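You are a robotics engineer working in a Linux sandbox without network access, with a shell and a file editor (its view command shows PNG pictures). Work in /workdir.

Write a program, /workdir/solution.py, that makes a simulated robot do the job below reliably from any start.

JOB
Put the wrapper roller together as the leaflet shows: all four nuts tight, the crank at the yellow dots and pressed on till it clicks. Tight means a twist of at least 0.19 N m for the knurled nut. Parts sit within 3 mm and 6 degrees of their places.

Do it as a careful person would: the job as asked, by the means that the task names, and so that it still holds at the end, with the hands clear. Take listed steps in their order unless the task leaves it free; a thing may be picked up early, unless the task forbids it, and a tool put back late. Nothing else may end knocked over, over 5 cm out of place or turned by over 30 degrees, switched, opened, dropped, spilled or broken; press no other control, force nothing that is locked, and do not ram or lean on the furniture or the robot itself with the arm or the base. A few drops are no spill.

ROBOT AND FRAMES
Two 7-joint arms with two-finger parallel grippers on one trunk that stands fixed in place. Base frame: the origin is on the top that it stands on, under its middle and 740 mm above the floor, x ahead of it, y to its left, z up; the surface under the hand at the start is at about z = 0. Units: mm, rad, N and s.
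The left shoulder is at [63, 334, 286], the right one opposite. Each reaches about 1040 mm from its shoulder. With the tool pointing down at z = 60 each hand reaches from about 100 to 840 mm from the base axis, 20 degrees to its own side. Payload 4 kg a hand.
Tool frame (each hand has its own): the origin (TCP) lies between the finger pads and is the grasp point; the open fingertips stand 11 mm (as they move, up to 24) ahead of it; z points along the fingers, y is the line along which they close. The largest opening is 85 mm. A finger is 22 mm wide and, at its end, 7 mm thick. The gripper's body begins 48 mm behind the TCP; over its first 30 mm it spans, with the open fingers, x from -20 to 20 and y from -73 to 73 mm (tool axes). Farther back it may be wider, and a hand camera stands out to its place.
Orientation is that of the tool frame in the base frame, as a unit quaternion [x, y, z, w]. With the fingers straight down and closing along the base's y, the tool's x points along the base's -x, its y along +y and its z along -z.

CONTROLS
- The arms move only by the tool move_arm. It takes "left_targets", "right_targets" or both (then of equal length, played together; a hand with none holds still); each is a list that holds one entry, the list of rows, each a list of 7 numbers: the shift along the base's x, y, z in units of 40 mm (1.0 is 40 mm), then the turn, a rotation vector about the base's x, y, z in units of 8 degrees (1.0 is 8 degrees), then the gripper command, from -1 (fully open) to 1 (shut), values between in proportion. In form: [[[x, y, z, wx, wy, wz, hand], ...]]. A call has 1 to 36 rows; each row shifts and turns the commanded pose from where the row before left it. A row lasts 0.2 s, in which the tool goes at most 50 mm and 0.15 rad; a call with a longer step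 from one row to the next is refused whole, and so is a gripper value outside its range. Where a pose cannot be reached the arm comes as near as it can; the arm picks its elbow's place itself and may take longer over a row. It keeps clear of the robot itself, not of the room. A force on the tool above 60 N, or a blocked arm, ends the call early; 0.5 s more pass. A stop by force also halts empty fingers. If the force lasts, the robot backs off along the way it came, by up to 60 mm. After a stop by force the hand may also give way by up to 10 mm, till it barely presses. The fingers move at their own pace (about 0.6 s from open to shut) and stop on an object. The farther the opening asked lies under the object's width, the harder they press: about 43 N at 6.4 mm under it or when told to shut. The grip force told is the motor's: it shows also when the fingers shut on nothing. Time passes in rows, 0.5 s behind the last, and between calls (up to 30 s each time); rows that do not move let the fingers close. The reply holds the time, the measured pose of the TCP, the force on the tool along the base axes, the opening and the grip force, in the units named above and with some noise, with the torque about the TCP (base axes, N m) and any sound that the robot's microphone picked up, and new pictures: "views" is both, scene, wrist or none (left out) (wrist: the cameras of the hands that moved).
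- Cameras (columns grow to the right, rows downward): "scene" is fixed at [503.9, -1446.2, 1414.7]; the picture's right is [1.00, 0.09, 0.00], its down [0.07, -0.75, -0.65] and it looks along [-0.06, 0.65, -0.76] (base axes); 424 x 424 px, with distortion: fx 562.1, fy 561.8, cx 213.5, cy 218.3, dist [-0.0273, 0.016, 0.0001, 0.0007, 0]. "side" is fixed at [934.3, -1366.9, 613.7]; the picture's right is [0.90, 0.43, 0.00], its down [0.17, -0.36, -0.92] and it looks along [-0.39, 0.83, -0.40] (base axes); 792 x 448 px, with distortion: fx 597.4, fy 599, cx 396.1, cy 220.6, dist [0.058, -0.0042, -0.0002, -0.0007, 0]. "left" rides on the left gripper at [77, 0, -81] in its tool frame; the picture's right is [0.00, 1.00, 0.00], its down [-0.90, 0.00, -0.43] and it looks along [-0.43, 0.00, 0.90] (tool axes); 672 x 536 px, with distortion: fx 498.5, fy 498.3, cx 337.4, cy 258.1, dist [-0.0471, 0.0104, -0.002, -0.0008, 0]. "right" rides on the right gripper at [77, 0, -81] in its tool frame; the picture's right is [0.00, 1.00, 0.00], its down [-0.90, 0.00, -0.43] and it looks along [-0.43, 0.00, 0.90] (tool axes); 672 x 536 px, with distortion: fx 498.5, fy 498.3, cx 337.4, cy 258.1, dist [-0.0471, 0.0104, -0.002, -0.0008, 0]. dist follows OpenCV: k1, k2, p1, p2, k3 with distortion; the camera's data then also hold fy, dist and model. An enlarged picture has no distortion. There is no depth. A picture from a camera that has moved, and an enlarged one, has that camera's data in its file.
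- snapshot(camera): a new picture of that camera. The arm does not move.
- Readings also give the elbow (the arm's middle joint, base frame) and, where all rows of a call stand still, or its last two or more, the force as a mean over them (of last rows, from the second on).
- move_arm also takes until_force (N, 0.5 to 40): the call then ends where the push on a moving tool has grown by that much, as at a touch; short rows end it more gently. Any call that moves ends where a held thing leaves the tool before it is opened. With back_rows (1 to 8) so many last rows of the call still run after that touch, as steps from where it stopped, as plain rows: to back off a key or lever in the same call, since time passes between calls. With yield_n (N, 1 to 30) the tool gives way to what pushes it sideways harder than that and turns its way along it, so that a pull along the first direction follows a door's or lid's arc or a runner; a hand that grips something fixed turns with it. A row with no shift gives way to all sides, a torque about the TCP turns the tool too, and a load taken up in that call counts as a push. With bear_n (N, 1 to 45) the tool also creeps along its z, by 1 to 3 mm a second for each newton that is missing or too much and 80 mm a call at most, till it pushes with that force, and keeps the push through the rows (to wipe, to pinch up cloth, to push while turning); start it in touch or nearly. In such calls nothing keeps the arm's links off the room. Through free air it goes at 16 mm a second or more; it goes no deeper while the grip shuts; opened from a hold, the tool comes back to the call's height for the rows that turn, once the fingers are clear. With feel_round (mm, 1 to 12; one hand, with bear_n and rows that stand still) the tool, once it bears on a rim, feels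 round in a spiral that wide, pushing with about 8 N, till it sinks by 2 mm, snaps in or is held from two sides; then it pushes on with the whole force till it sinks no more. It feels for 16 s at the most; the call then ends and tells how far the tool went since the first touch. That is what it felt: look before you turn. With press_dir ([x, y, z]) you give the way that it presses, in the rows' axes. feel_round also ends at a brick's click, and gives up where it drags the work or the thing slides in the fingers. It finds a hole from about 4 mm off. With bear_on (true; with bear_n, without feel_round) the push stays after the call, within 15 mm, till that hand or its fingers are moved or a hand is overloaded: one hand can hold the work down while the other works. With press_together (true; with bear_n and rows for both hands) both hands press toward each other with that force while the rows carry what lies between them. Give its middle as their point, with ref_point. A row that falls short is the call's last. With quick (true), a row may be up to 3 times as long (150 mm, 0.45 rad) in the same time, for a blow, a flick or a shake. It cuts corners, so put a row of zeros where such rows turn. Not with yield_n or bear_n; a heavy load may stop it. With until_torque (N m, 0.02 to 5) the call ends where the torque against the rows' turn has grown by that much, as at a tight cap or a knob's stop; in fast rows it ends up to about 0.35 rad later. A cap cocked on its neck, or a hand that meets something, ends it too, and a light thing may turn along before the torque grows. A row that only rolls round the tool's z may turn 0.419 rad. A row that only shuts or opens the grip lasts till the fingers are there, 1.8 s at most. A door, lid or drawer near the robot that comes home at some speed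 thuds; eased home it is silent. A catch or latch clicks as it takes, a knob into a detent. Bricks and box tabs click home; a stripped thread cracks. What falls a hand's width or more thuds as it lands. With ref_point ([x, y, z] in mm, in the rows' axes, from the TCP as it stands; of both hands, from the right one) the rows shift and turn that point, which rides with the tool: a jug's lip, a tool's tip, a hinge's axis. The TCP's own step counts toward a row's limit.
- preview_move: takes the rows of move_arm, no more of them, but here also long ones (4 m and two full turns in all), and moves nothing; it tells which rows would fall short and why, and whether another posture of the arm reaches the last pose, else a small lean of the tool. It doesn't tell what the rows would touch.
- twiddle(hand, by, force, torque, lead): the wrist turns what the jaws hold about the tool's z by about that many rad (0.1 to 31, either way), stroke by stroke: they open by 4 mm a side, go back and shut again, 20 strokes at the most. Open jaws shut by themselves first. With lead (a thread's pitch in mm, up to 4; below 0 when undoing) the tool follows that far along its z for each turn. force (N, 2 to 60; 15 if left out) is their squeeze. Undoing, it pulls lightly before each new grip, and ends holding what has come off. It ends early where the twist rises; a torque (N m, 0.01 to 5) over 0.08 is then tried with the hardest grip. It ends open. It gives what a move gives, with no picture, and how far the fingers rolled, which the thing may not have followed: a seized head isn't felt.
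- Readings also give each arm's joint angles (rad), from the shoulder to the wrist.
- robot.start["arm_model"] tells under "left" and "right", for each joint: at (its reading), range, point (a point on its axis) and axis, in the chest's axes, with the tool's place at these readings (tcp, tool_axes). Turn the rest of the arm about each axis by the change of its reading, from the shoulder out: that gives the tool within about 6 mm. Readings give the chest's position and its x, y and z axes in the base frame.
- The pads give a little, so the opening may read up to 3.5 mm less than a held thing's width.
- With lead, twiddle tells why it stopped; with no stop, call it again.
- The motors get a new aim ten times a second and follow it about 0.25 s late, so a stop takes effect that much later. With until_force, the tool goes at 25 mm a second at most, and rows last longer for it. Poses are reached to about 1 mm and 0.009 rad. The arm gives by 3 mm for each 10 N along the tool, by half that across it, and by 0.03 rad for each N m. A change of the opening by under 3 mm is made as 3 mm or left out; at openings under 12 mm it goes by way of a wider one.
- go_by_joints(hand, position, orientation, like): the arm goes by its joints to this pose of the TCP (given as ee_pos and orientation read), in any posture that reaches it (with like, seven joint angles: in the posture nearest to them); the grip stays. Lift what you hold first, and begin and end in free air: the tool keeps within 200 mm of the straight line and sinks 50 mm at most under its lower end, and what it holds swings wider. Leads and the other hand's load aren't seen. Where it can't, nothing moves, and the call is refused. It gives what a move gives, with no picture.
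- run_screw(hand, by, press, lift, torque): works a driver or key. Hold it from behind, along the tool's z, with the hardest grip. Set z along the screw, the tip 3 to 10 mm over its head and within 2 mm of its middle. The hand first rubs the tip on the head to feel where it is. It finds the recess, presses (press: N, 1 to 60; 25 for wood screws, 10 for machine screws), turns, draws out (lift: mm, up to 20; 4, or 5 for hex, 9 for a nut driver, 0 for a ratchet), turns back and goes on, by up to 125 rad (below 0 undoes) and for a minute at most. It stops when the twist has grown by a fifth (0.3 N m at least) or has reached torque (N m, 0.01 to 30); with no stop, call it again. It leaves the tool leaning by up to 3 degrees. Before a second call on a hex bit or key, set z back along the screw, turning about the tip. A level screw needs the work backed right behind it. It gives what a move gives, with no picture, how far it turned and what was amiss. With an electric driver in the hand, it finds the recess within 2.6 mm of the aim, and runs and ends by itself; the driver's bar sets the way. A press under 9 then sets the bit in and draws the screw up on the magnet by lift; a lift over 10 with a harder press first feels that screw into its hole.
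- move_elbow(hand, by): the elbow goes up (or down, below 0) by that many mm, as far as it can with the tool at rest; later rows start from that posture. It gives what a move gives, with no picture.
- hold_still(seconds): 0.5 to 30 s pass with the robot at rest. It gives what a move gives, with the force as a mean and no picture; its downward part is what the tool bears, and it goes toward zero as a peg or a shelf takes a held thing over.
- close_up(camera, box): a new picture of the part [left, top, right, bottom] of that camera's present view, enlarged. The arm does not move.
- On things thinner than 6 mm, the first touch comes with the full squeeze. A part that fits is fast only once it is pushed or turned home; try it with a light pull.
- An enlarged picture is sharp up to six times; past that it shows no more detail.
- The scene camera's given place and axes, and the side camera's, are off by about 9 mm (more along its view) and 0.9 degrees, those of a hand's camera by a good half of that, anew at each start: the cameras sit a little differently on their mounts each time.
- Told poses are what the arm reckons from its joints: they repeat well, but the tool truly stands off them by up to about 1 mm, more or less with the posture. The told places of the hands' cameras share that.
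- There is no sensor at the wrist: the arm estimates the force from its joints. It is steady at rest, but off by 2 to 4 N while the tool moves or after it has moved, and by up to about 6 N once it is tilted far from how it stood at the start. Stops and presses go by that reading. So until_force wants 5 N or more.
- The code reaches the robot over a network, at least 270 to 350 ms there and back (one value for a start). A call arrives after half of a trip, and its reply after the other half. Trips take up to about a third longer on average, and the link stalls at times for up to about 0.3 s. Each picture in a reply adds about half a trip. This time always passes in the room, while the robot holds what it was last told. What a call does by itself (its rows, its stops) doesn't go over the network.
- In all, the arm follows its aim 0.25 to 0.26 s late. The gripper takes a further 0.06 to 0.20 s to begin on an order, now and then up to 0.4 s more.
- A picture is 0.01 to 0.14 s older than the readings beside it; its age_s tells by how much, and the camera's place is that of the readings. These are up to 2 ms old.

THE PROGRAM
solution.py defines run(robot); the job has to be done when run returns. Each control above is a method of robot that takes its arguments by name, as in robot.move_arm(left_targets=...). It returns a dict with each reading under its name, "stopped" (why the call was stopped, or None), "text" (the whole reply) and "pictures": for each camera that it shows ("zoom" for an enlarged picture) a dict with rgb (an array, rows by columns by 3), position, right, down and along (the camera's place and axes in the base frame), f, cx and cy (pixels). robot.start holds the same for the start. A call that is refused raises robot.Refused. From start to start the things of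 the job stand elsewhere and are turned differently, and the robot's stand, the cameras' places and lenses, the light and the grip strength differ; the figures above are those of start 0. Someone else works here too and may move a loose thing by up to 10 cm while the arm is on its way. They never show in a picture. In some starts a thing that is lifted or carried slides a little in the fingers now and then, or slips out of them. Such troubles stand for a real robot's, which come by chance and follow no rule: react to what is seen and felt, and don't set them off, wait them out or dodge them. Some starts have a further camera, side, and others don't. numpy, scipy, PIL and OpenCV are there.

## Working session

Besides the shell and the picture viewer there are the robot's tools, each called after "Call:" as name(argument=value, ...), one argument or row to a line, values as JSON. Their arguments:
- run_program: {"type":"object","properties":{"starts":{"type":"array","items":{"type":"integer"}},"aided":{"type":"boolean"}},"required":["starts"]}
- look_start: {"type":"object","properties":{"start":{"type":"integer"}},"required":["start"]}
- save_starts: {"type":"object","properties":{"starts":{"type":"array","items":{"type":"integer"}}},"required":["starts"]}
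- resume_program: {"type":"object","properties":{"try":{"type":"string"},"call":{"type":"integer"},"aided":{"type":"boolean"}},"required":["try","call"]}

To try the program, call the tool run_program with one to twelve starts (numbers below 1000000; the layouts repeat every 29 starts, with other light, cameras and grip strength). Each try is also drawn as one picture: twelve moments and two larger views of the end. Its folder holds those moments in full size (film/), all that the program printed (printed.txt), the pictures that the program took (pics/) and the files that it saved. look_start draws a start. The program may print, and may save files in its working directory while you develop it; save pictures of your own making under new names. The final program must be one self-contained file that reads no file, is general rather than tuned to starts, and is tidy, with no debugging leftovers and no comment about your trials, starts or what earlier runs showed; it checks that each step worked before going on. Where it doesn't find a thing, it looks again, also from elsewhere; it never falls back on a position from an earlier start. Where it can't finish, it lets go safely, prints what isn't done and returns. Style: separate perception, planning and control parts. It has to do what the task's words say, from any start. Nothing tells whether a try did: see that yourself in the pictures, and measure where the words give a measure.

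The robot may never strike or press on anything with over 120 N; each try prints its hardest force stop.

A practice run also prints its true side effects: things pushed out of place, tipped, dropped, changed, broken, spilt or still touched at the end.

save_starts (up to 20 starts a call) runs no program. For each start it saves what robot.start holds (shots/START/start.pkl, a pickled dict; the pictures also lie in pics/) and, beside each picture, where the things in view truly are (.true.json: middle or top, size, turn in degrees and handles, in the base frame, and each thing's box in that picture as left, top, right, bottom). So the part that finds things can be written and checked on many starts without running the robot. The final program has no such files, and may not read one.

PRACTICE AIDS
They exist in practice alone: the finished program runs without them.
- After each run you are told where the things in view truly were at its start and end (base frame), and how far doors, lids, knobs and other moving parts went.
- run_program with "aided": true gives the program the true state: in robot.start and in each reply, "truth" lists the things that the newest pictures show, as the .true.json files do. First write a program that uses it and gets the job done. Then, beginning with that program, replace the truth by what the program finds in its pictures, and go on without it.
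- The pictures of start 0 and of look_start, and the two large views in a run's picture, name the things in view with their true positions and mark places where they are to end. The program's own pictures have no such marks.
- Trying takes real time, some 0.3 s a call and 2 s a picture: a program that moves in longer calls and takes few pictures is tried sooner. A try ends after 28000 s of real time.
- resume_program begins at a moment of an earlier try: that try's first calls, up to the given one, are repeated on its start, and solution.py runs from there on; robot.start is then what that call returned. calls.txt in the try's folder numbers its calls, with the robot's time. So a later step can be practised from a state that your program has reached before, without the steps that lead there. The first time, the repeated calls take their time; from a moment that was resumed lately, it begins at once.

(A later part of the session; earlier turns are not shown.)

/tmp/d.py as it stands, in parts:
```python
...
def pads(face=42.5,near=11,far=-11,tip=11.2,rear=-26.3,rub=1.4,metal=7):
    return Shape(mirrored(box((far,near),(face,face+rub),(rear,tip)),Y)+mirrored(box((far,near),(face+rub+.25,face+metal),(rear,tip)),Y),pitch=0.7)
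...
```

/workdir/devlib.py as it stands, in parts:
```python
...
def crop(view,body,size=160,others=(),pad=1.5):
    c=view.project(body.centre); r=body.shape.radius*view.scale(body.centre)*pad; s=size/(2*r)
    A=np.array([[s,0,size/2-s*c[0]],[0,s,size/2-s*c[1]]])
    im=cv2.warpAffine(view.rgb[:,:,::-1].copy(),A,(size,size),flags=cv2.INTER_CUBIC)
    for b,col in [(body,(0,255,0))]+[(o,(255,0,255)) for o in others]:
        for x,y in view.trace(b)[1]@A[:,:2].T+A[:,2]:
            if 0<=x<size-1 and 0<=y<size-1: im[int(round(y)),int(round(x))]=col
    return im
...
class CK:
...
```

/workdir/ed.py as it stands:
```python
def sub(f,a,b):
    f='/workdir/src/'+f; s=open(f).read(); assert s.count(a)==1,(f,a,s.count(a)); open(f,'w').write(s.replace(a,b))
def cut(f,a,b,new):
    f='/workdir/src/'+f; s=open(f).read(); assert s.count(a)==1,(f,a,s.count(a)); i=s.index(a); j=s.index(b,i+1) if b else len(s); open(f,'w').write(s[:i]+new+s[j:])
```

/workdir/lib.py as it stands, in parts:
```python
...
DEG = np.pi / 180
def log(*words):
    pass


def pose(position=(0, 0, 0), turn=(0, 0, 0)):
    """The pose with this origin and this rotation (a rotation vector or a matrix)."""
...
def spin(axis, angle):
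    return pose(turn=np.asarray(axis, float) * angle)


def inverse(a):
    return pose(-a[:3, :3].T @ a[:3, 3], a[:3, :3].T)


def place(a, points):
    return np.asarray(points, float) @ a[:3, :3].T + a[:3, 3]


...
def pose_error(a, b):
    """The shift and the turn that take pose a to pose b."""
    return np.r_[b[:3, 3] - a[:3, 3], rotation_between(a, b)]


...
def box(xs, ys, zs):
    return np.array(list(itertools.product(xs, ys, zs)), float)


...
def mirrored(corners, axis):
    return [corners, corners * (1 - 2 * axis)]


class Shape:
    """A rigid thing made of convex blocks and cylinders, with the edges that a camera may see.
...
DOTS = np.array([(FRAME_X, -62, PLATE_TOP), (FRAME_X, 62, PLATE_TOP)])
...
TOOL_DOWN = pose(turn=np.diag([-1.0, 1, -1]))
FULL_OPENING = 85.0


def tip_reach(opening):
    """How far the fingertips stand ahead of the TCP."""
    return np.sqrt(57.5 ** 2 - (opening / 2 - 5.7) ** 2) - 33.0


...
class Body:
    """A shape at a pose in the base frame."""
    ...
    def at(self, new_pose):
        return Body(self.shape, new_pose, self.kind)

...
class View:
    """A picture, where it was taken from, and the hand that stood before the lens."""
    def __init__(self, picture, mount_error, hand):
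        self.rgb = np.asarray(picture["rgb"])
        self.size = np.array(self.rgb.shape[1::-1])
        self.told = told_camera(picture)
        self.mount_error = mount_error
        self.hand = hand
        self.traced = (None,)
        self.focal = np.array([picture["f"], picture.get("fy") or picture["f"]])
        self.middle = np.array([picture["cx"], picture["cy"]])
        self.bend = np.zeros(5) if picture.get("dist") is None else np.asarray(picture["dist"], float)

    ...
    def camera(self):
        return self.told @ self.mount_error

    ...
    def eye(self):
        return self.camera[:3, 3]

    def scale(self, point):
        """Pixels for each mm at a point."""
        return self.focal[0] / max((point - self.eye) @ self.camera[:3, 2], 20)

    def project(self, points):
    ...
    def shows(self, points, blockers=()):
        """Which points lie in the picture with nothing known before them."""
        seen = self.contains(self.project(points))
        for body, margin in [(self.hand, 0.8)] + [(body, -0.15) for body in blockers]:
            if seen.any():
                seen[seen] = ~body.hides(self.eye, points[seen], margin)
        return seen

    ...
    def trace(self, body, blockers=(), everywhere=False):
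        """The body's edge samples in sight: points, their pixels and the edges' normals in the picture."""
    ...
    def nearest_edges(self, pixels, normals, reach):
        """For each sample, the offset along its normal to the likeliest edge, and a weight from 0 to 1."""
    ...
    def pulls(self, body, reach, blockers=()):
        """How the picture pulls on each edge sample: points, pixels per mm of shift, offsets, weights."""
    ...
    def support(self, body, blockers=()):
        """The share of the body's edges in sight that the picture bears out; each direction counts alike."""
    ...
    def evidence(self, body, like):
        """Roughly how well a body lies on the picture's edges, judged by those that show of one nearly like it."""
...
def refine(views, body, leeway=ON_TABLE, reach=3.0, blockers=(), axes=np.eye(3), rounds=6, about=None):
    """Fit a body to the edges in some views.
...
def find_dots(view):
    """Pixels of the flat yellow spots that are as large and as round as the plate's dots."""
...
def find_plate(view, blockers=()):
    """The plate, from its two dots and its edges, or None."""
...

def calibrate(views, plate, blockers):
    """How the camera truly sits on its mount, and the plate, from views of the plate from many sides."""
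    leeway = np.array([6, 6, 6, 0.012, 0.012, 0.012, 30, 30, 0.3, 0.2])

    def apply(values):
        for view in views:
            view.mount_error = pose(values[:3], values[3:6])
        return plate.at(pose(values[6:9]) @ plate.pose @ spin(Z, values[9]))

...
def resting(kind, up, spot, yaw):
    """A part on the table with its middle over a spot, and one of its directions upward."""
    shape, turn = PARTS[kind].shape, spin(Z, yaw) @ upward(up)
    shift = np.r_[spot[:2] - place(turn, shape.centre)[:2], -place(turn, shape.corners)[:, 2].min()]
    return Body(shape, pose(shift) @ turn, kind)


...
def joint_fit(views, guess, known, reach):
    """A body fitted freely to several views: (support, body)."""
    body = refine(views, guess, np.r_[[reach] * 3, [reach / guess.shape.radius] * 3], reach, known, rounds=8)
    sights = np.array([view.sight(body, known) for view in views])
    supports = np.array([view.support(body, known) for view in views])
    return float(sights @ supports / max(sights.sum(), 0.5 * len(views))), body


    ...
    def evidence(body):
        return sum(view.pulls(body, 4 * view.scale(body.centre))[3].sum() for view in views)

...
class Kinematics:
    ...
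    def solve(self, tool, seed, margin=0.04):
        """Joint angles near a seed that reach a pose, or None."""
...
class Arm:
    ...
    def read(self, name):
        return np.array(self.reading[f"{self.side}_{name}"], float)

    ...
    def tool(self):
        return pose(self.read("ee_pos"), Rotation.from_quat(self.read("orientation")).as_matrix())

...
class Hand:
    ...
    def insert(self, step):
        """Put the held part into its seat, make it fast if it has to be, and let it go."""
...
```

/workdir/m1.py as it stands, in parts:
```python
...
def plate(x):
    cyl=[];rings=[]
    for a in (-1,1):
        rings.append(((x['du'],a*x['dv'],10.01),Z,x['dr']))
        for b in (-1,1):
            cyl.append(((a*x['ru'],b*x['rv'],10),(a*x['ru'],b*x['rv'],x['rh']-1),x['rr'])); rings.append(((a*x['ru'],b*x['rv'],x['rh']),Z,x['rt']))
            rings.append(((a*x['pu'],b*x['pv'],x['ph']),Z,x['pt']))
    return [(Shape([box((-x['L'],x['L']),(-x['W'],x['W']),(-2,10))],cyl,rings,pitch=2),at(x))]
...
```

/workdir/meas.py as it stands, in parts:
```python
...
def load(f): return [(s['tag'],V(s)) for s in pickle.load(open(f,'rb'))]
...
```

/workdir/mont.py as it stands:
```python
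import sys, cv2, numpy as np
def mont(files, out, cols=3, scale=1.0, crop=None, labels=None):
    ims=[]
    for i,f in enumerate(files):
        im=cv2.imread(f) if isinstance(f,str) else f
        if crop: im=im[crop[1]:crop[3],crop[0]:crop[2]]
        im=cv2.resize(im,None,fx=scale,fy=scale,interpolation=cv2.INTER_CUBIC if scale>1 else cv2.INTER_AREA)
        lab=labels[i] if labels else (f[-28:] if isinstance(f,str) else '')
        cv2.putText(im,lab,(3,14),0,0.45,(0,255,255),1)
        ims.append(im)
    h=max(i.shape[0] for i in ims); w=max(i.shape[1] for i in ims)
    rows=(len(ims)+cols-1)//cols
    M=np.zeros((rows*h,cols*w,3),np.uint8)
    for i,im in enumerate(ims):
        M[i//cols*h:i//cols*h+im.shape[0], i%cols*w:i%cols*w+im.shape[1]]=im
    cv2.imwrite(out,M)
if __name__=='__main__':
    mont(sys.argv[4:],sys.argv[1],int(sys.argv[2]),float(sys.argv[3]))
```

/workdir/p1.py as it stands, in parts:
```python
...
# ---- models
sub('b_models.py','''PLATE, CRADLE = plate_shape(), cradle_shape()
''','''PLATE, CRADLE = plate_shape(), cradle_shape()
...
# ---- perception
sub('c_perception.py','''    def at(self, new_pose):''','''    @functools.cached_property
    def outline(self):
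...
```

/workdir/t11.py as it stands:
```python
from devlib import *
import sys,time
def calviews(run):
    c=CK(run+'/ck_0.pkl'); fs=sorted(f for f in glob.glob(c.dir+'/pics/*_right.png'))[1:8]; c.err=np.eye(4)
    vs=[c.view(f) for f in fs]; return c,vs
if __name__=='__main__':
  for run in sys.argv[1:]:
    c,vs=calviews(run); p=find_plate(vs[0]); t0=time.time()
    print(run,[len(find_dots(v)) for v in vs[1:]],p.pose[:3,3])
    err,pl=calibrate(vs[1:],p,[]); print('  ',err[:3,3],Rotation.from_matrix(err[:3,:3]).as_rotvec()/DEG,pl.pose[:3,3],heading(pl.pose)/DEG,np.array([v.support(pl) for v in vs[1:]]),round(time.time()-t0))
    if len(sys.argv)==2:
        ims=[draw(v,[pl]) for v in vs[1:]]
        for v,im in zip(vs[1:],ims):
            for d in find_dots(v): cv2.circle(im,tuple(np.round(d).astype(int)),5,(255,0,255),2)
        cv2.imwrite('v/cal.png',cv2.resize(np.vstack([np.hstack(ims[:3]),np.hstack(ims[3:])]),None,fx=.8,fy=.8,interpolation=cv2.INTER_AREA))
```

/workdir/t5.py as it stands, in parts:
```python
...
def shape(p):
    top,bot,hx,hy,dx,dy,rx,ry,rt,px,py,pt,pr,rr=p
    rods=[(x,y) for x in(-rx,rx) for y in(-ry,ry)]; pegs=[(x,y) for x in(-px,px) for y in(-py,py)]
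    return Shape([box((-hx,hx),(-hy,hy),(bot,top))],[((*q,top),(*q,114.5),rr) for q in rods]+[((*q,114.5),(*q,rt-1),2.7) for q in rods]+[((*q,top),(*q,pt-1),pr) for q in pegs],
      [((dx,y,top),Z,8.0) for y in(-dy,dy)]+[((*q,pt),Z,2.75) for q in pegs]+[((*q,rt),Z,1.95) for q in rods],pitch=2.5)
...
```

```bash
cd /workdir; export OMP_NUM_THREADS=1 OPENBLAS_NUM_THREADS=1; cat > /tmp/e.py <<'E'
import sys; sys.path.insert(0,'/workdir')
from t11 import *
D={d[0]:d for d in pickle.load(open('/tmp/pads.pkl','rb'))}
for run,e in (('032_start2003',[-0.89,-2.43,-1.74,-0.13,-0.01,-1.15]),('032_start2004',[0.88,0.05,-0.06,-0.15,-0.08,-0.07])):
    c,vs=calviews(run); _,pic,err,tool,s=D[run]
    e=np.array(e)-[0.74,-0.27,-0.63,0,-0.13,-0.05]; off=pose(e[:3],e[3:]*DEG)
    # pads seen at tool@off with camera told@err -> true camera = tool@inv(off)@inv(tool)@told@err
    err2=inverse(c.mount)@inverse(off)@c.mount@err
    print(run,err[:3,3],err2[:3,3],Rotation.from_matrix(err2[:3,:3]).as_rotvec()/DEG)
    for v in vs:
        v.mount_error=err2; p=find_plate(v)
        if p is None: print('none'); continue
        q=refine([v],p,np.array([20,20,10,.03,.03,.5]),5,rounds=10); q=refine([v],q,np.array([20,20,10,.03,.03,.5]),1.5,rounds=6)
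        print(q.pose[:3,3],Rotation.from_matrix(q.pose[:3,:3]).as_rotvec()/DEG,round(v.support(q),2),v.hand.pose[:3,3])
E
timeout 500 python3 /tmp/e.py; head -30 runs/032_start2003/trace.txt | cut -c1-170
```

```text
032_start2003 [-7.21  1.93  8.06] [-3.48 -0.3   8.38] [ 0.48 -0.38 -0.19]
[ 355.39 -383.14    0.12] [  0.56   0.72 -44.82] 0.91 [ 382.36 -289.43  365.25]
[ 355.58 -383.5    -0.64] [  0.35   0.5  -44.94] 0.94 [ 365.42 -353.01  269.68]
[ 359.53 -384.52   -1.15] [  0.19  -0.17 -44.8 ] 0.92 [ 349.91 -532.7   298.7 ]
[ 359.15 -384.87    0.27] [  0.13  -0.1  -44.86] 0.92 [ 385.43 -416.2   275.82]
[ 357.88 -384.02   -1.75] [  0.3    0.04 -44.7 ] 0.91 [ 492.87 -380.74  304.12]
[ 362.03 -385.4     1.32] [  0.19  -0.44 -45.03] 0.95 [ 327.76 -402.55  269.38]
[ 358.51 -380.8    -0.26] [  0.73   0.11 -44.91] 0.85 [ 332.26 -311.91  271.34]
032_start2004 [-4.23  4.97  5.49] [-4.31  5.25  5.05] [-0.05  0.46 -0.16]
[ 358.02 -243.22    2.05] [  0.01  -0.27 -45.05] 0.88 [ 382.87 -286.98  364.52]
[ 357.89 -242.84    0.38] [  0.27  -0.12 -45.01] 0.94 [ 373.66 -218.83  268.25]
[ 357.93 -241.98   -0.18] [  0.09  -0.09 -44.97] 0.88 [ 356.66 -397.17  299.78]
[ 357.61 -242.61    1.28] [  0.13  -0.18 -45.02] 0.89 [ 390.68 -280.8   275.85]
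[ 356.3  -241.87    0.26] [  0.23  -0.   -45.09] 0.87 [ 497.07 -246.78  303.78]
[ 355.49 -242.91    0.35] [ -0.     0.17 -45.  ] 0.94 [ 331.94 -269.86  268.71]
[ 355.59 -243.05    1.35] [  0.16   0.2  -45.11] 0.87 [ 338.9  -181.57  270.73]
1 move_arm 0.9 [396.7, -520.1, 340.1] [-0.133, 0.185, 0.48, 1.562, -0.091, 1.414, -2.522] 85.0 0.0 [0.0, -0.1, 0.0] None
2 move_arm 2.5 [396.7, -520.0, 340.1] [-0.133, 0.185, 0.48, 1.562, -0.091, 1.414, -2.522] 85.0 0.1 [0.1, -0.1, -0.1] None
3 go_by_joints 5.6 [396.7, -520.0, 340.1] [-0.133, 0.185, 0.48, 1.562, -0.091, 1.415, -2.522] 85.0 0.1 [0.1, 0.0, 0.1] None
5 move_arm 9.6 [381.9, -288.8, 365.2] [0.44, 0.154, 0.017, 1.574, 0.316, 1.632, -2.183] 85.0 0.1 [0.0, 0.1, -0.4] None
6 hold_still 10.8 [382.0, -289.0, 365.2] [0.438, 0.155, 0.017, 1.574, 0.314, 1.632, -2.183] 85.0 0.0 [0.0, 0.1, -0.6] None
9 move_arm 13.7 [365.0, -352.9, 269.5] [0.337, 0.243, 0.126, 1.806, 0.291, 1.403, -2.4] 85.0 0.0 [1.0, -0.3, -0.5] None
10 hold_still 14.9 [365.1, -352.7, 269.8] [0.337, 0.241, 0.126, 1.805, 0.293, 1.403, -2.4] 85.0 0.0 [1.0, -0.3, -0.5] None
13 move_arm 18.5 [349.1, -532.4, 298.8] [-0.96, 0.236, -0.265, 1.646, -0.101, 1.4, -0.85] 85.0 0.0 [1.1, -0.2, 1.1] None
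14 hold_still 19.8 [349.2, -532.3, 298.8] [-0.958, 0.236, -0.265, 1.648, -0.099, 1.4, -0.852] 85.0 0.1 [1.1, -0.1, 1.0] None
17 move_arm 22.9 [384.5, -415.3, 275.6] [-0.675, 0.073, -0.49, 1.904, 0.098, 1.1, -0.639] 85.0 0.1 [0.4, -1.0, -0.1] None
18 hold_still 24.2 [384.6, -415.7, 275.7] [-0.675, 0.075, -0.489, 1.902, 0.096, 1.1, -0.639] 85.0 0.1 [0.4, -1.1, -0.2] None
21 move_arm 27.4 [492.0, -380.4, 304.1] [-0.482, 0.518, -0.639, 1.297, 0.274, 1.595, -0.14] 85.0 0.0 [0.9, 1.5, 0.2] None
22 hold_still 28.6 [491.7, -380.5, 304.1] [-0.482, 0.517, -0.639, 1.299, 0.274, 1.593, -0.141] 85.0 0.1 [0.8, 1.4, 0.1] None
25 move_arm 32.8 [326.2, -402.8, 269.2] [-1.525, -0.082, -0.691, 2.152, -0.545, 1.14, 1.874] 85.0 0.0 [0.7, 1.7, -0.5] None
26 hold_still 34.1 [326.4, -402.7, 269.2] [-1.525, -0.082, -0.691, 2.15, -0.543, 1.14, 1.871] 85.0 0.2 [0.7, 1.7, -0.5] None
29 move_arm 38.0 [331.5, -312.3, 271.4] [-1.126, -0.037, -1.121, 1.995, -0.042, 1.161, 1.855] 85.0 0.0 [0.0, -0.1, 1.8] None
30 hold_still 39.2 [331.5, -312.6, 271.4] [-1.127, -0.038, -1.121, 1.997, -0.042, 1.161, 1.855] 85.0 0.0 [0.0, -0.1, 1.8] None
33 move_arm 48.1 [474.8, -248.6, 335.2] [0.161, 0.44, -0.417, 1.312, 0.456, 1.684, -2.318] 85.0 0.1 [-1.4, 0.8, 2.0] None
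34 hold_still 49.5 [474.7, -248.8, 335.4] [0.159, 0.44, -0.417, 1.314, 0.456, 1.682, -2.318] 85.0 0.0 [-1.4, 0.8, 2.1] None
37 move_arm 65.5 [598.8, -640.7, 325.4] [-0.459, 0.744, -0.312, 0.803, 0.59, 1.59, -1.496] 85.0 0.1 [-1.8, 0.7, -0.3] None
38 hold_still 66.8 [598.9, -640.6, 325.4] [-0.459, 0.744, -0.312, 0.806, 0.59, 1.588, -1.497] 85.0 0.0 [-1.4, 0.9, -0.2] None
41 move_arm 75.7 [105.4, -149.9, 325.2] [0.595, -0.318, -0.89, 2.007, 0.131, 1.431, -1.82] 85.0 0.2 [-0.9, 0.1, -0.5] None
42 hold_still 77.0 [105.7, -149.7, 325.3] [0.593, -0.316, -0.89, 2.005, 0.131, 1.431, -1.822] 85.0 0.1 [-0.8, -0.1, -0.6] None
45 move_arm 84.4 [182.2, -608.5, 325.8] [0.705, -0.915, 1.161, 1.763, 0.483, 1.599, 1.114] 85.0 0.1 [-0.2, 1.7, 0.6] None
46 move_elbow 87.5 [182.4, -608.1, 325.7] [0.641, -0.232, 1.955, 1.765, -0.133, 1.456, 2.03] 85.0 0.1 [-1.3, 0.1, -0.2] None
47 hold_still 88.8 [182.3, -608.1, 325.6] [0.639, -0.234, 1.953, 1.765, -0.131, 1.456, 2.03] 85.0 0.1 [-1.2, 0.2, -0.1] None
49 move_arm 90.2 [182.3, -608.1, 325.6] [0.639, -0.232, 1.953, 1.765, -0.131, 1.456, 2.03] 85.0 0.1 [-1.2, 0.1, -0.1] None
50 go_by_joints 96.5 [792.1, -480.9, 325.3] [-0.253, 0.887, -0.049, 0.492, -0.047, 1.388, 0.23] 85.0 0.0 [-0.9, 0.3, 0.8] None
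52 move_arm 98.3 [792.3, -480.2, 325.0] [-0.253, 0.885, -0.049, 0.499, -0.049, 1.384, 0.23] 85.0 0.1 [-1.5, 0.5, 0.9] None
53 hold_still 99.7 [792.3, -480.3, 325.0] [-0.253, 0.885, -0.049, 0.499, -0.049, 1.384, 0.23] 85.0 0.0 [-1.5, 0.4, 0.8] None
```

```bash
cd /workdir; export OMP_NUM_THREADS=1 OPENBLAS_NUM_THREADS=1; cat ed.py; cp lib.py lib_old.py; cat > /tmp/p.py <<'E'
import sys; sys.path.insert(0,'/workdir')
from ed import *
sub('b_models','''def tip_reach(opening):''','''PADS = Shape([pad for ys in ((42.5, 43.9), (44.15, 49.5)) for pad in mirrored(box((-10.3, 11.7), ys, (-26.9, 10.6)), Y)],
             pitch=0.7)


def tip_reach(opening):''')
sub('c_perception','''        self.rgb = np.asarray(picture["rgb"])
''','''        self.picture = picture
        self.rgb = np.asarray(picture["rgb"])
''')
sub('c_perception','''        for body, margin in [(self.hand, 0.8)] + [(body, -0.15) for body in blockers]:
            if seen.any():''','''        for body, margin in [(self.hand, 0.8)] + [(body, -0.15) for body in blockers]:
            if body and seen.any():''')
s=open('/workdir/src/c_perception.py').read()
s=s[:s.index('def calibrate(')]+'''def find_pads(view, tool):
    """The open fingers' pads, where a view shows them near the tool."""
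    told = Body(PADS, tool)
    guesses = [told.at(tool @ pose(shift)) for shift in itertools.product(range(-6, 7), repeat=3)]
    guesses.sort(key=lambda guess: -view.evidence(guess, told))

    def sharpness(pads):
        _, _, offsets, weights = view.pulls(pads, 2)
        return np.mean(weights * (np.abs(offsets) < 0.8))

    return max((refine([view], guess, np.array([3, 3, 3, 0.02, 0.02, 0.02]), 0.8, rounds=8) for guess in guesses[:12]),
               key=sharpness)


def calibrate(views, plate, blockers):
    """How the camera truly sits on its mount, and the plate, from views of the plate and the open fingers.

    The unknowns are the mount's error, the plate's shift and turn, and a small error of its own for each view.
    """
    leeway = np.r_[6, 6, 6, 0.012, 0.012, 0.012, 30, 30, 0.3, 0.2, np.tile([0.7] * 3 + [0.001] * 3, len(views))]
    values, tool = np.zeros(len(leeway)), views[0].hand.pose
    blend = View({**views[0].picture, "rgb": np.median([view.rgb for view in views], 0)}, np.eye(4), None)

    def apply(values):
        blend.mount_error = pose(values[:3], values[3:6])
        for view, own in zip(views, values[10:].reshape(-1, 6)):
            view.mount_error = blend.mount_error @ pose(own[:3], own[3:])
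        return plate.at(pose(values[6:9]) @ plate.pose @ spin(Z, values[9]))

    sightings = [(view, dot) for view in views for dot in find_dots(view)]

    def dot_errors(first):
        dots = place(apply(np.r_[first, values[10:]]).pose, DOTS)
        errors = [min(view.project(dots) - dot, key=norm) for view, dot in sightings]
        return np.concatenate(errors + [first / leeway[:10]])

    def improved(values, reach, pads_error):
        body = apply(values)
        matrix = np.diag(8.0 / leeway ** 2)
        vector = -matrix @ values
        for index, view in enumerate([*views, blend]):
            target = body if view is not blend else Body(PADS, pads_error @ tool)
            points, gains, offsets, weights = view.pulls(target, reach, blockers if target is body else ())
            rows = np.zeros((len(points), len(values)))
            rows[:, :6] = -np.c_[gains, np.cross(points - view.eye, gains)] @ np.kron(np.eye(2), view.camera[:3, :3])
            if target is body:
                rows[:, 6:10] = np.c_[gains, np.cross(points - body.pose[:3, 3], gains)[:, 2]]
                rows[:, 10 + 6 * index:16 + 6 * index] = rows[:, :6]
            else:
                offsets = offsets + (gains * (place(pads_error, place(inverse(pads_error), points)) - place(inverse(pads_error), points))).sum(1)
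            weights = weights / (1 + (offsets / (0.4 * reach)) ** 2)
            matrix += rows.T @ (rows * weights[:, None])
            vector += rows.T @ (offsets * weights)
        return values + np.linalg.solve(matrix, vector)
'''
E
echo
```

```text
def sub(f,a,b):
    f='/workdir/src/'+f; s=open(f).read(); assert s.count(a)==1,(f,a,s.count(a)); open(f,'w').write(s.replace(a,b))
def cut(f,a,b,new):
    f='/workdir/src/'+f; s=open(f).read(); assert s.count(a)==1,(f,a,s.count(a)); i=s.index(a); j=s.index(b,i+1) if b else len(s); open(f,'w').write(s[:i]+new+s[j:])
```

```bash
cd /workdir; export OMP_NUM_THREADS=1 OPENBLAS_NUM_THREADS=1; cat > /tmp/p.py <<'E'
import sys; sys.path.insert(0,'/workdir')
from ed import *
sub('b_models.py','''FULL_OPENING = 85.0
''','''FULL_OPENING = 85.0
OPEN_PADS = Shape([pad for ys in ((42.5, 43.9), (44.15, 49.5))
                   for pad in mirrored(box((-10.3, 11.7), ys, (-26.9, 10.6)), Y)], pitch=0.7)
''')
sub('c_perception.py','''        self.rgb = np.asarray(picture["rgb"])
''','''        self.picture = picture
        self.rgb = np.asarray(picture["rgb"])
''')
sub('c_perception.py','''            if seen.any():
                seen[seen] = ~body''','''            if body and seen.any():
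                seen[seen] = ~body''')
cut('c_perception.py','def calibrate(',None,'''def find_pads(views, mount_error):
    """The open fingers' pads in the camera's frame, from views in which only what lies behind them differs."""
    view = View({**views[0].picture, "rgb": np.median([other.rgb for other in views], 0)}, mount_error, None)
    told = Body(OPEN_PADS, views[0].hand.pose)
    guesses = [told.at(told.pose @ pose(shift)) for shift in itertools.product(range(-6, 7), repeat=3)]
    guesses.sort(key=lambda guess: -view.evidence(guess, told))

    def sharpness(pads):
        _, _, offsets, weights = view.pulls(pads, 2)
        return np.mean(weights * (np.abs(offsets) < 0.8))

    fits = [refine([view], guess, np.array([3, 3, 3, 0.02, 0.02, 0.02]), 0.8, rounds=8) for guess in guesses[:12]]
    log("   pads", np.array([sharpness(fit) for fit in fits]))
    return inverse(view.camera) @ max(fits, key=sharpness).pose


def calibrate(views, plate, blockers):
    """How the camera truly sits on its mount, and the plate, from views of it past the open fingers from many sides.

    The unknowns are the mount's error, the plate's shift and turn, and for each view a small error of the arm.
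    """
    leeway = np.r_[6, 6, 6, 0.012, 0.012, 0.012, 30, 30, 0.3, 0.2, np.tile([0.6] * 3 + [0.001] * 3, len(views))]
    mount = inverse(views[0].hand.pose) @ views[0].told
    sightings = [(view, dot) for view in views for dot in find_dots(view)]

    def mount_error(values):
        return pose(values[:3], values[3:6])

    def apply(values):
        for view, own in zip(views, values[10:].reshape(-1, 6)):
            view.mount_error = mount_error(values) @ mount_error(own)
        return plate.at(pose(values[6:9]) @ plate.pose @ spin(Z, values[9]))

    def solve(values, plate_errors, pads):
        def errors(trial):
            off = pose_error(np.eye(4), mount @ mount_error(trial) @ pads) if pads is not None else np.zeros(6)
            return np.r_[trial / leeway, off / (0.4, 0.25, 0.4, 0.01, 0.01, 0.003), plate_errors(apply(trial).pose)]

        return least_squares(errors, values, x_scale=leeway, loss="soft_l1", f_scale=2, max_nfev=12).x

    def dot_errors(there):
        return np.ravel([min(view.project(place(there, DOTS)) - dot, key=norm) for view, dot in sightings])

    def edge_errors(body, reach):
        matches = []
        for view in views:
            points, pixels, normals = view.trace(body, blockers)
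            offsets, weights = view.nearest_edges(pixels, normals, reach)
            matches.append((view, place(inverse(body.pose), points), pixels + offsets[:, None] * normals,
                            normals * np.sqrt(weights / 8 / (1 + (offsets / (0.4 * reach)) ** 2))[:, None]))
        return lambda there: np.concatenate([((view.project(place(there, points)) - pixels) * normals).sum(1)
                                             for view, points, pixels, normals in matches])

    values = solve(np.zeros(len(leeway)), dot_errors, None)
    pads = find_pads(views, mount_error(values))
    values = solve(values, dot_errors, pads)
    for reach in (6, 5, 4, 3, 2.5, 2, 2):
        values = solve(values, edge_errors(apply(values), reach), pads)
    log("   cal", pose_error(np.eye(4), mount @ mount_error(values) @ pads) * [1, 1, 1, 57, 57, 57], np.abs(values[10:].reshape(-1, 6)[:, :3]).max(0))
    return mount_error(values), apply(values)
''')
E
python3 /tmp/p.py; python3 build.py; cat > t12.py <<'E'
from t11 import *
import lib,lib_old
L=[]; lib.log=lambda *w:L.append(w)
for run in sys.argv[1:]:
    try: c,vs=calviews(run); p=find_plate(vs[0])
    except Exception: continue
    t0=time.time(); old=c.d['hands']['right']['err']; L.clear()
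    err,pl=calibrate(vs[1:],p,[]); d=pose_error(c.mount@old@inverse(c.mount),c.mount@err@inverse(c.mount))*[1,1,1,57,57,57]
    print(run[4:],'d',d,'dpl',pl.pose[:3,3]-c.world.plate.pose[:3,3],'sup %.2f'%min(v.support(pl) for v in vs[1:]),'pad %.2f %d'%(L[0][1].max(),(L[0][1]>L[0][1].max()-.04).sum()),L[1][1],L[1][2],round(time.time()-t0),flush=True)
E
timeout 550 python3 t12.py $(ls runs | grep -E '^03[12]')
```

```text
start33 d [ 0.27  0.29 -0.63 -0.01  0.    0.06] dpl [-0.05 -0.16  0.35] sup 0.75 pad 0.52 5 [-0.4  -0.15  0.05 -0.03 -0.22  0.04] [0.22 0.28 0.51] 3
start35 d [ 0.07 -0.07 -0.94  0.03  0.02 -0.11] dpl [ 0.09 -0.15  1.01] sup 0.80 pad 0.50 7 [-0.65 -0.01 -0.12 -0.09 -0.21  0.02] [0.24 0.62 0.62] 3
start39 d [-0.18  0.17 -0.4   0.04  0.01 -0.16] dpl [-0.11 -0.07  0.37] sup 0.83 pad 0.42 9 [ 0.02 -0.18  0.02  0.12 -0.3   0.09] [0.2  0.3  0.51] 2Traceback (most recent call last):
  File "/workdir/t12.py", line 8, in <module>
    err,pl=calibrate(vs[1:],p,[]); d=pose_error(c.mount@old@inverse(c.mount),c.mount@err@inverse(c.mount))*[1,1,1,57,57,57]
           ~~~~~~~~~^^^^^^^^^^^^^
  File "/workdir/lib.py", line 753, in calibrate
    values = solve(np.zeros(len(leeway)), dot_errors, None)
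  File "/workdir/lib.py", line 738, in solve
    return least_squares(errors, values, x_scale=leeway, loss="soft_l1", f_scale=2, max_nfev=12).x
           ~~~~~~~~~~~~~^^^^^^^^^^^^^^^^^^^^^^^^^^^^^^^^^^^^^^^^^^^^^^^^^^^^^^^^^^^^^^^^^^^^^^^^
    return func(*args, **kwargs)
    vector_fun = VectorFunction(
        fun_wrapped,
    ...<6 lines>...
        workers=workers
    )
    self._update_fun()
    ~~~~~~~~~~~~~~~~^^
    self.f = self.fun_wrapped(xp_copy(self.x))
             ~~~~~~~~~~~~~~~~^^^^^^^^^^^^^^^^^
    return np.atleast_1d(self.fun(x))
                         ~~~~~~~~^^^
    return self.f(x, *self.args, **self.kwargs)
           ~~~~~~^^^^^^^^^^^^^^^^^^^^^^^^^^^^^^
  File "/workdir/lib.py", line 736, in errors
    return np.r_[trial / leeway, off / (0.4, 0.25, 0.4, 0.01, 0.01, 0.003), plate_errors(apply(trial).pose)]
                                                                                         ~~~~~^^^^^^^
  File "/workdir/lib.py", line 731, in apply
    return plate.at(pose(values[6:9]) @ plate.pose @ spin(Z, values[9]))
           ^^^^^^^^
AttributeError: 'NoneType' object has no attribute 'at'
```

```bash
cd /workdir; export OMP_NUM_THREADS=1 OPENBLAS_NUM_THREADS=1; sed -i 's/p=find_plate(vs\[0\])$/p=find_plate(vs[0]); p.pose/' t12.py; timeout 550 python3 t12.py $(ls runs | grep -E '^03[012]' | grep -v 031_start3)
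```

```text
start0 d [-0.13  0.6   0.    0.06 -0.01  0.05] dpl [-0.09 -0.    0.13] sup 0.81 pad 0.49 8 [-0.06 -0.24 -0.01  0.04 -0.19  0.06] [0.38 0.2  0.72] 3
start1001 d [ 0.19  0.76 -0.43  0.08 -0.03  0.18] dpl [0.03 0.07 0.37] sup 0.79 pad 0.50 6 [-0.24 -0.2   0.13  0.15 -0.16  0.06] [0.42 0.19 0.71] 3
start1002 d [ 0.09  0.19 -0.45  0.03 -0.02 -0.02] dpl [0.01 0.09 0.34] sup 0.82 pad 0.46 6 [-0.16 -0.11  0.17  0.08 -0.06  0.05] [0.18 0.28 0.65] 3
start1003 d [-0.26 -0.66  0.13 -0.03  0.01 -0.18] dpl [ 0.07  0.12 -0.02] sup 0.88 pad 0.46 2 [ 0.16  0.23 -0.13 -0.   -0.14 -0.07] [0.32 0.24 0.57] 2
start1004 d [ 0.49  0.32 -0.49  0.02 -0.05  0.16] dpl [0.09 0.13 0.27] sup 0.77 pad 0.48 5 [-0.49 -0.02  0.16  0.03 -0.22  0.05] [0.18 0.26 0.55] 3
start11 d [-0.03  0.47  0.23  0.04 -0.02  0.  ] dpl [ 0.03 -0.05 -0.09] sup 0.88 pad 0.45 8 [ 0.   -0.27 -0.04  0.02 -0.22  0.07] [0.39 0.22 0.67] 2
start2 d [ 0.24 -0.21  0.12 -0.02 -0.05 -0.03] dpl [0.09 0.07 0.09] sup 0.84 pad 0.50 8 [-0.44  0.06 -0.06 -0.06 -0.17 -0.02] [0.17 0.48 0.49] 2
start28 d [-0.25 -1.08  0.13 -0.06  0.   -0.46] dpl [-0.1   0.16 -0.02] sup 0.89 pad 0.55 7 [ 0.22  0.11 -0.04  0.03 -0.13 -0.07] [0.49 0.23 0.71] 3
start4 d [-0.04 -0.28  0.04 -0.04 -0.03  0.07] dpl [-0.05  0.28 -0.04] sup 0.79 pad 0.45 4 [ 0.05  0.14  0.07  0.03 -0.14 -0.03] [0.33 0.22 0.77] 3
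start5 d [ 0.46  0.23 -0.1   0.02 -0.06  0.1 ] dpl [0.07 0.07 0.  ] sup 0.86 pad 0.48 7 [-0.42 -0.05  0.09 -0.01 -0.13  0.03] [0.24 0.26 0.67] 3
start9 d [ 0.03  0.1   0.27 -0.   -0.04  0.41] dpl [0.18 0.37 0.02] sup 0.81 pad 0.50 7 [-0.16  0.22  0.    0.05 -0.04  0.01] [0.54 0.38 0.51] 3
start46 d [ 0.22 -0.67  0.66 -0.03 -0.09 -0.15] dpl [ 0.05  0.16 -0.28] sup 0.82 pad 0.43 8 [-0.23  0.23 -0.04 -0.02 -0.25 -0.06] [0.37 0.39 0.57] 2
start0 d [-0.09  0.74 -0.27  0.08  0.02  0.15] dpl [-0.03  0.02  0.19] sup 0.82 pad 0.49 9 [-0.04 -0.18 -0.    0.01 -0.17  0.02] [0.27 0.24 0.8 ] 3
start11 d [-0.13  0.81  0.33  0.06 -0.01  0.19] dpl [ 0.08 -0.03 -0.15] sup 0.90 pad 0.47 8 [ 0.05 -0.27 -0.08  0.03 -0.22  0.06] [0.46 0.26 0.67] 3
start2003 d [ 1.36  2.27  0.75  0.2  -0.25  1.48] dpl [-0.17 -0.12 -0.62] sup 0.90 pad 0.42 7 [-0.29 -0.09 -0.35  0.   -0.23  0.21] [2.42 0.81 0.98] 3
start2004 d [-0.09  0.   -0.35 -0.    0.01  0.08] dpl [0.   0.05 0.21] sup 0.85 pad 0.45 6 [ 0.07  0.06  0.18 -0.17 -0.09 -0.03] [0.2  0.24 0.57] 3
start2007 d [ 0.35 -0.39 -0.   -0.01 -0.06 -0.29] dpl [0.03 0.04 0.09] sup 0.87 pad 0.54 6 [-0.42 -0.04 -0.01  0.06 -0.15 -0.01] [0.21 0.29 0.66] 3
start2008 d [-0.3   0.71 -0.35  0.08  0.03  0.16] dpl [-0.06  0.06  0.27] sup 0.86 pad 0.48 6 [ 0.17 -0.17  0.04  0.07 -0.17  0.09] [0.34 0.28 0.66] 2
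start25 d [ 0.04 -0.24  0.47 -0.03 -0.03  0.03] dpl [ 0.03  0.05 -0.26] sup 0.80 pad 0.48 6 [ 0.1   0.15 -0.06 -0.07 -0.18 -0.08] [0.27 0.49 0.7 ] 3
start28 d [ 0.01 -0.77  0.17 -0.08  0.01 -0.31] dpl [-0.07 -0.16 -0.36] sup 0.88 pad 0.54 5 [ 0.25  0.07 -0.17 -0.01 -0.13 -0.05] [0.42 0.31 0.62] 3
start5 d [ 0.37  0.3   0.21  0.01 -0.07  0.2 ] dpl [ 0.13  0.03 -0.03] sup 0.84 pad 0.49 7 [-0.47 -0.02  0.04 -0.01 -0.12  0.03] [0.31 0.36 0.79] 3
start9 d [-0.24  0.31  0.02  0.01  0.02  0.47] dpl [0.22 0.29 0.11] sup 0.81 pad 0.49 7 [-0.08  0.22 -0.04  0.06 -0.04  0.02] [0.46 0.39 0.59] 3
```

```bash
cd /workdir; grep -h "fallen" runs/03[0-2]_*/log.txt | awk '{k=$2; if($2=="drive"||$2=="pressure"){k=$2; v=$4}else v=$3; a[k]=a[k]" "v} END{for(k in a)print k":"a[k]}'; grep -n "fallen nut" runs/03[0-2]_*/log.txt | cut -c1-140 | awk '{ if ($4<0.6) print}'
```

```text
ramp: 0.28 0.87 0.94 0.26 0.91 0.87 0.88 0.81 0.85 0.86 0.84 0.91 0.92 0.89 0.93 0.92 0.94 0.9 0.85 0.9 0.85 0.92 0.95 0.86 0.92 0.88 0.92 0.87 0.91 0.97 0.97
nut: 0.81 0.38 0.91 0.83 0.82 0.83 0.83 0.81 0.8 0.84 0.83 0.83 0.84 0.81 0.82 0.79 0.83 0.91 0.77 0.84 0.8 0.81 0.77 0.78 0.79 0.81 0.96 0.27 0.76 0.49 0.5 0.75 0.71
block: 0.74 0.71 0.64 0.67 0.66 0.73 0.76 0.78 0.78 0.72 0.72 0.64 0.85 0.75 0.75 0.72 0.74 0.72 0.77 0.55 0.76
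drive: 0.68
frame: 0.72 0.88 0.48 0.0 0.93 0.87 0.85 0.84 0.8 0.87 0.81 0.86 0.74 0.9 0.87 0.84 0.83 0.85 0.92 0.89
crank: 0.67 0.21 0.65 0.35 0.65 0.6 0.1 0.74
bar: 0.28 0.88 0.88 0.93 0.79 0.85
runs/030_start1003/log.txt:205:  fallen nut 0.38 [ 463.84 -422.94   13.12] [-0.61 -0.02 -0.79]
runs/032_start2008/log.txt:10:  fallen nut 0.27 [ 411.9  -347.26   21.55] [ 0.72 -0.62  0.3 ]
runs/032_start2008/log.txt:22:  fallen nut 0.49 [ 456.11 -567.92    7.44] [-0.09 -0.15  0.99]
runs/032_start2008/log.txt:28:  fallen nut 0.5 [ 457.   -566.76   12.12] [-0.    1.   -0.01]
```

```bash
cd /workdir; export OMP_NUM_THREADS=1 OPENBLAS_NUM_THREADS=1; sed -n 1,32p runs/032_start2008/log.txt | cut -c1-150; ls runs/032_start2008/*.pkl; grep -n snapshot runs/032_start2008/calls.txt | awk '{print $1}' | tr '\n' ' ' | cut -c1-600; ls runs/032_start2008/pics | grep png | wc -l
```

```text
calibrated [-0.99  3.82 -0.3 ] [0.92 0.9  0.8  0.86 0.93 0.78] [ 356.41 -244.4    -0.26]
survey 536 ['block', 'bar', 'nut', 'crank']
survey 420 ['block', 'nut', 'crank']
survey 313 ['block', 'nut']
survey 220 []
== CHECKPOINT 0 call 47 t 80.1 real 108
BENCH 0 nut call 47
  pick nut [ 532.77 -512.66    6.85] off [-1.1   1.62 -0.  ] -0.0 support 0.7 lean 0
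  gap 24.4 32.4 [ 0.2 -0.9  0.7]
  fallen nut 0.27 [ 411.9  -347.26   21.55] [ 0.72 -0.62  0.3 ]
survey 83 []
  fallen nut 0.76 [ 619.11 -584.13    7.66] [-0.08 -0.03 -1.  ]
  examined [ 344.04 -378.55 -114.24] 180.0
  TRUTH [[91.0, -226.0, 7.0], [112.0, 38.0, 7.0], [556.0, -419.0, 7.0], [620.0, -583.0, 7.0]]
  RELAY w 25 to [-1.  0.  0.] tip 21.0
  pick nut [ 619.49 -584.32    6.85] off [ 0.38 -0.2  -0.  ] 0.0 support 0.75 lean 20
  gap 24.4 32.6 [ 0.6 -0.8 -0.2]
  load [-0.48 -0.61  1.02] [0.17 1.7  0.06] 0.5 24.4
  put down nut [ 459.2  -558.97   12.5 ] [-1.  0.  0.] False [-1.1  -0.65  1.47]
LOST the nut was left to tip over
== CHECKPOINT e108 call 108 t 217.4 real 272
  fallen nut 0.49 [ 456.11 -567.92    7.44] [-0.09 -0.15  0.99]
survey 85 ['nut']
survey 50 ['nut']
survey 23 ['nut']
survey 7 ['nut']
survey 0 []
  fallen nut 0.5 [ 457.   -566.76   12.12] [-0.    1.   -0.01]
  TRUTH [[91.0, -226.0, 7.0], [112.0, 38.0, 7.0], [556.0, -419.0, 7.0], [458.0, -566.0, 12.0]]
BENCH NOT FOUND
survey 673 ['nut']
survey 584 ['nut']
runs/032_start2008/ck_0.pkl
runs/032_start2008/ck_e108.pkl
runs/032_start2008/ck_e266.pkl
runs/032_start2008/ck_e422.pkl
runs/032_start2008/ck_e585.pkl
runs/032_start2008/ck_e646.pkl
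7:7 11:11 15:15 19:19 23:23 27:27 31:31 35:35 39:39 43:43 47:47 52:52 67:67 71:71 75:75 79:79 83:83 87:87 92:92 104:104 114:114 118:118 122:122 126:126 130:130 134:134 138:138 142:142 146:146 150:150 154:154 158:158 162:162 166:166 170:170 174:174 179:179 184:184 188:188 192:192 196:196 200:200 204:204 208:208 212:212 216:216 220:220 224:224 229:229 244:244 248:248 252:252 258:258 272:272 276:276 280:280 285:285 304:304 308:308 312:312 316:316 320:320 325:325 329:329 333:333 337:337 341:341 345:345 350:350 356:356 360:360 364:364 368:368 372:372 376:376 380:380 384:384 388:388 392:392 396:396 
143
```

```bash
cd /workdir; export OMP_NUM_THREADS=1 OPENBLAS_NUM_THREADS=1; ls runs/032_start2008/pics | grep right.png | sed -n 20,36p | tr '\n' ' '; cat > /tmp/f.py <<'E'
import sys; sys.path.insert(0,'/workdir')
from devlib import *
c=CK('032_start2008/ck_e108.pkl'); fs=sorted(glob.glob(c.dir+'/pics/*_right.png'))
vs=[c.view(f) for f in fs[21:24]]; ims=[]
for a in np.arange(0,360,30):
    pass
gs=[resting('nut',X,np.array([457.5,-566.5,0]),a*DEG) for a in range(0,360,20)]
r=sorted([joint_fit(vs,joint_fit(vs,g,[],4)[1],[],2) for g in gs],key=lambda p:-p[0])
for s,b in r[:4]: print(s,b.centre,b.pose[:3,2],[round(v.support(b),2) for v in vs])
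b=r[0][1]
row=lambda bb:np.hstack([crop(v,bb,330) for v in vs])
e=Body(Shape([box((0,.01),(0,.01),(0,.01))]),b.pose); 
def raw(v):
    cc=v.project(b.centre); rr=b.shape.radius*v.scale(b.centre)*1.5; s=330/(2*rr); A=np.array([[s,0,165-s*cc[0]],[0,s,165-s*cc[1]]]); return cv2.warpAffine(v.rgb[:,:,::-1].copy(),A,(330,330),flags=cv2.INTER_CUBIC)
cv2.imwrite('v/f.png',np.vstack([row(b),np.hstack([raw(v) for v in vs])]))
E
timeout 200 python3 /tmp/f.py
```

```text
114_right.png 128_right.png 139_right.png 144_right.png 148_right.png 153_right.png 158_right.png 162_right.png 167_right.png 171_right.png 176_right.png 180_right.png 185_right.png 189_right.png 193_right.png 198_right.png 203_right.png 0.5183847143227962 [ 457.06 -566.73   11.95] [ 0.45  0.89 -0.02] [0.49, 0.47, 0.59]
0.5132780217586287 [ 457.07 -566.78   11.74] [ 0.45  0.89 -0.02] [0.49, 0.46, 0.59]
0.5095229042685917 [ 457.07 -566.78   11.77] [ 0.45  0.89 -0.02] [0.49, 0.45, 0.58]
0.4444609990729745 [ 458.38 -564.06   13.04] [-0.45 -0.88  0.13] [0.52, 0.39, 0.42]
```

View /workdir/v/f.png

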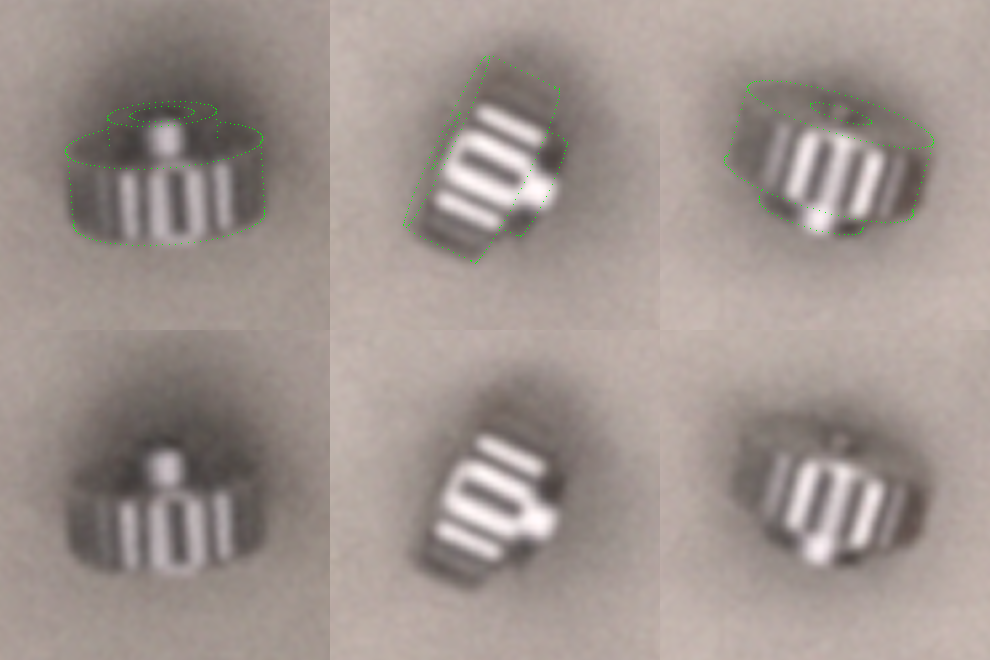

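```bash
cd /workdir; grep -n -E "SETBACK|USE|RELAY|STEP|LOST|hop|preview|stopped" runs/032_start28/log.txt | grep -B4 -A3 SETBACK | cut -c1-170; grep -i -n "refus" runs/032_start28/calls.txt | cut -c1-400 | head -5; ls runs/032_start28/*_e*.pkl
```

```text
37:STEP lower plain block call 115
38:USE left
54:STEP lower dotted block call 181
55:USE right
56:SETBACK the right arm does not come down
76:   stopped stopped in row 6 (right hand): the force on the tool changed by as much as was asked; the commanded pose now lies on the row's line, as far along as the too
81:STEP drive roller call 234
99:   stopped stopped in row 5 (right hand): the force on the tool changed by as much as was asked; the commanded pose now lies on the row's line, as far along as the too
--
129:   stopped stopped in row 6 (right hand): the force on the tool changed by as much as was asked; the commanded pose now lies on the row's line, as far along as the to
133:STEP upper dotted block call 333
134:  RELAY block left [191.08 -62.8   16.5 ]
135:USE left
138:SETBACK the left arm did not get there (None)
140:SETBACK the left arm did not get there (None)
143:   stopped stopped in row 7 (left hand): the force on the tool changed by as much as was asked; the commanded pose now lies on the row's line, as far along as the too
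145:USE right
156:   stopped stopped in row 6 (right hand): the force on the tool changed by as much as was asked; the commanded pose now lies on the row's line, as far along as the to
runs/032_start28/ck_e185.pkl
runs/032_start28/ck_e282.pkl
runs/032_start28/ck_e353.pkl
runs/032_start28/ck_e356.pkl
runs/032_start28/ck_e687.pkl
runs/032_start28/ck_e739.pkl
```

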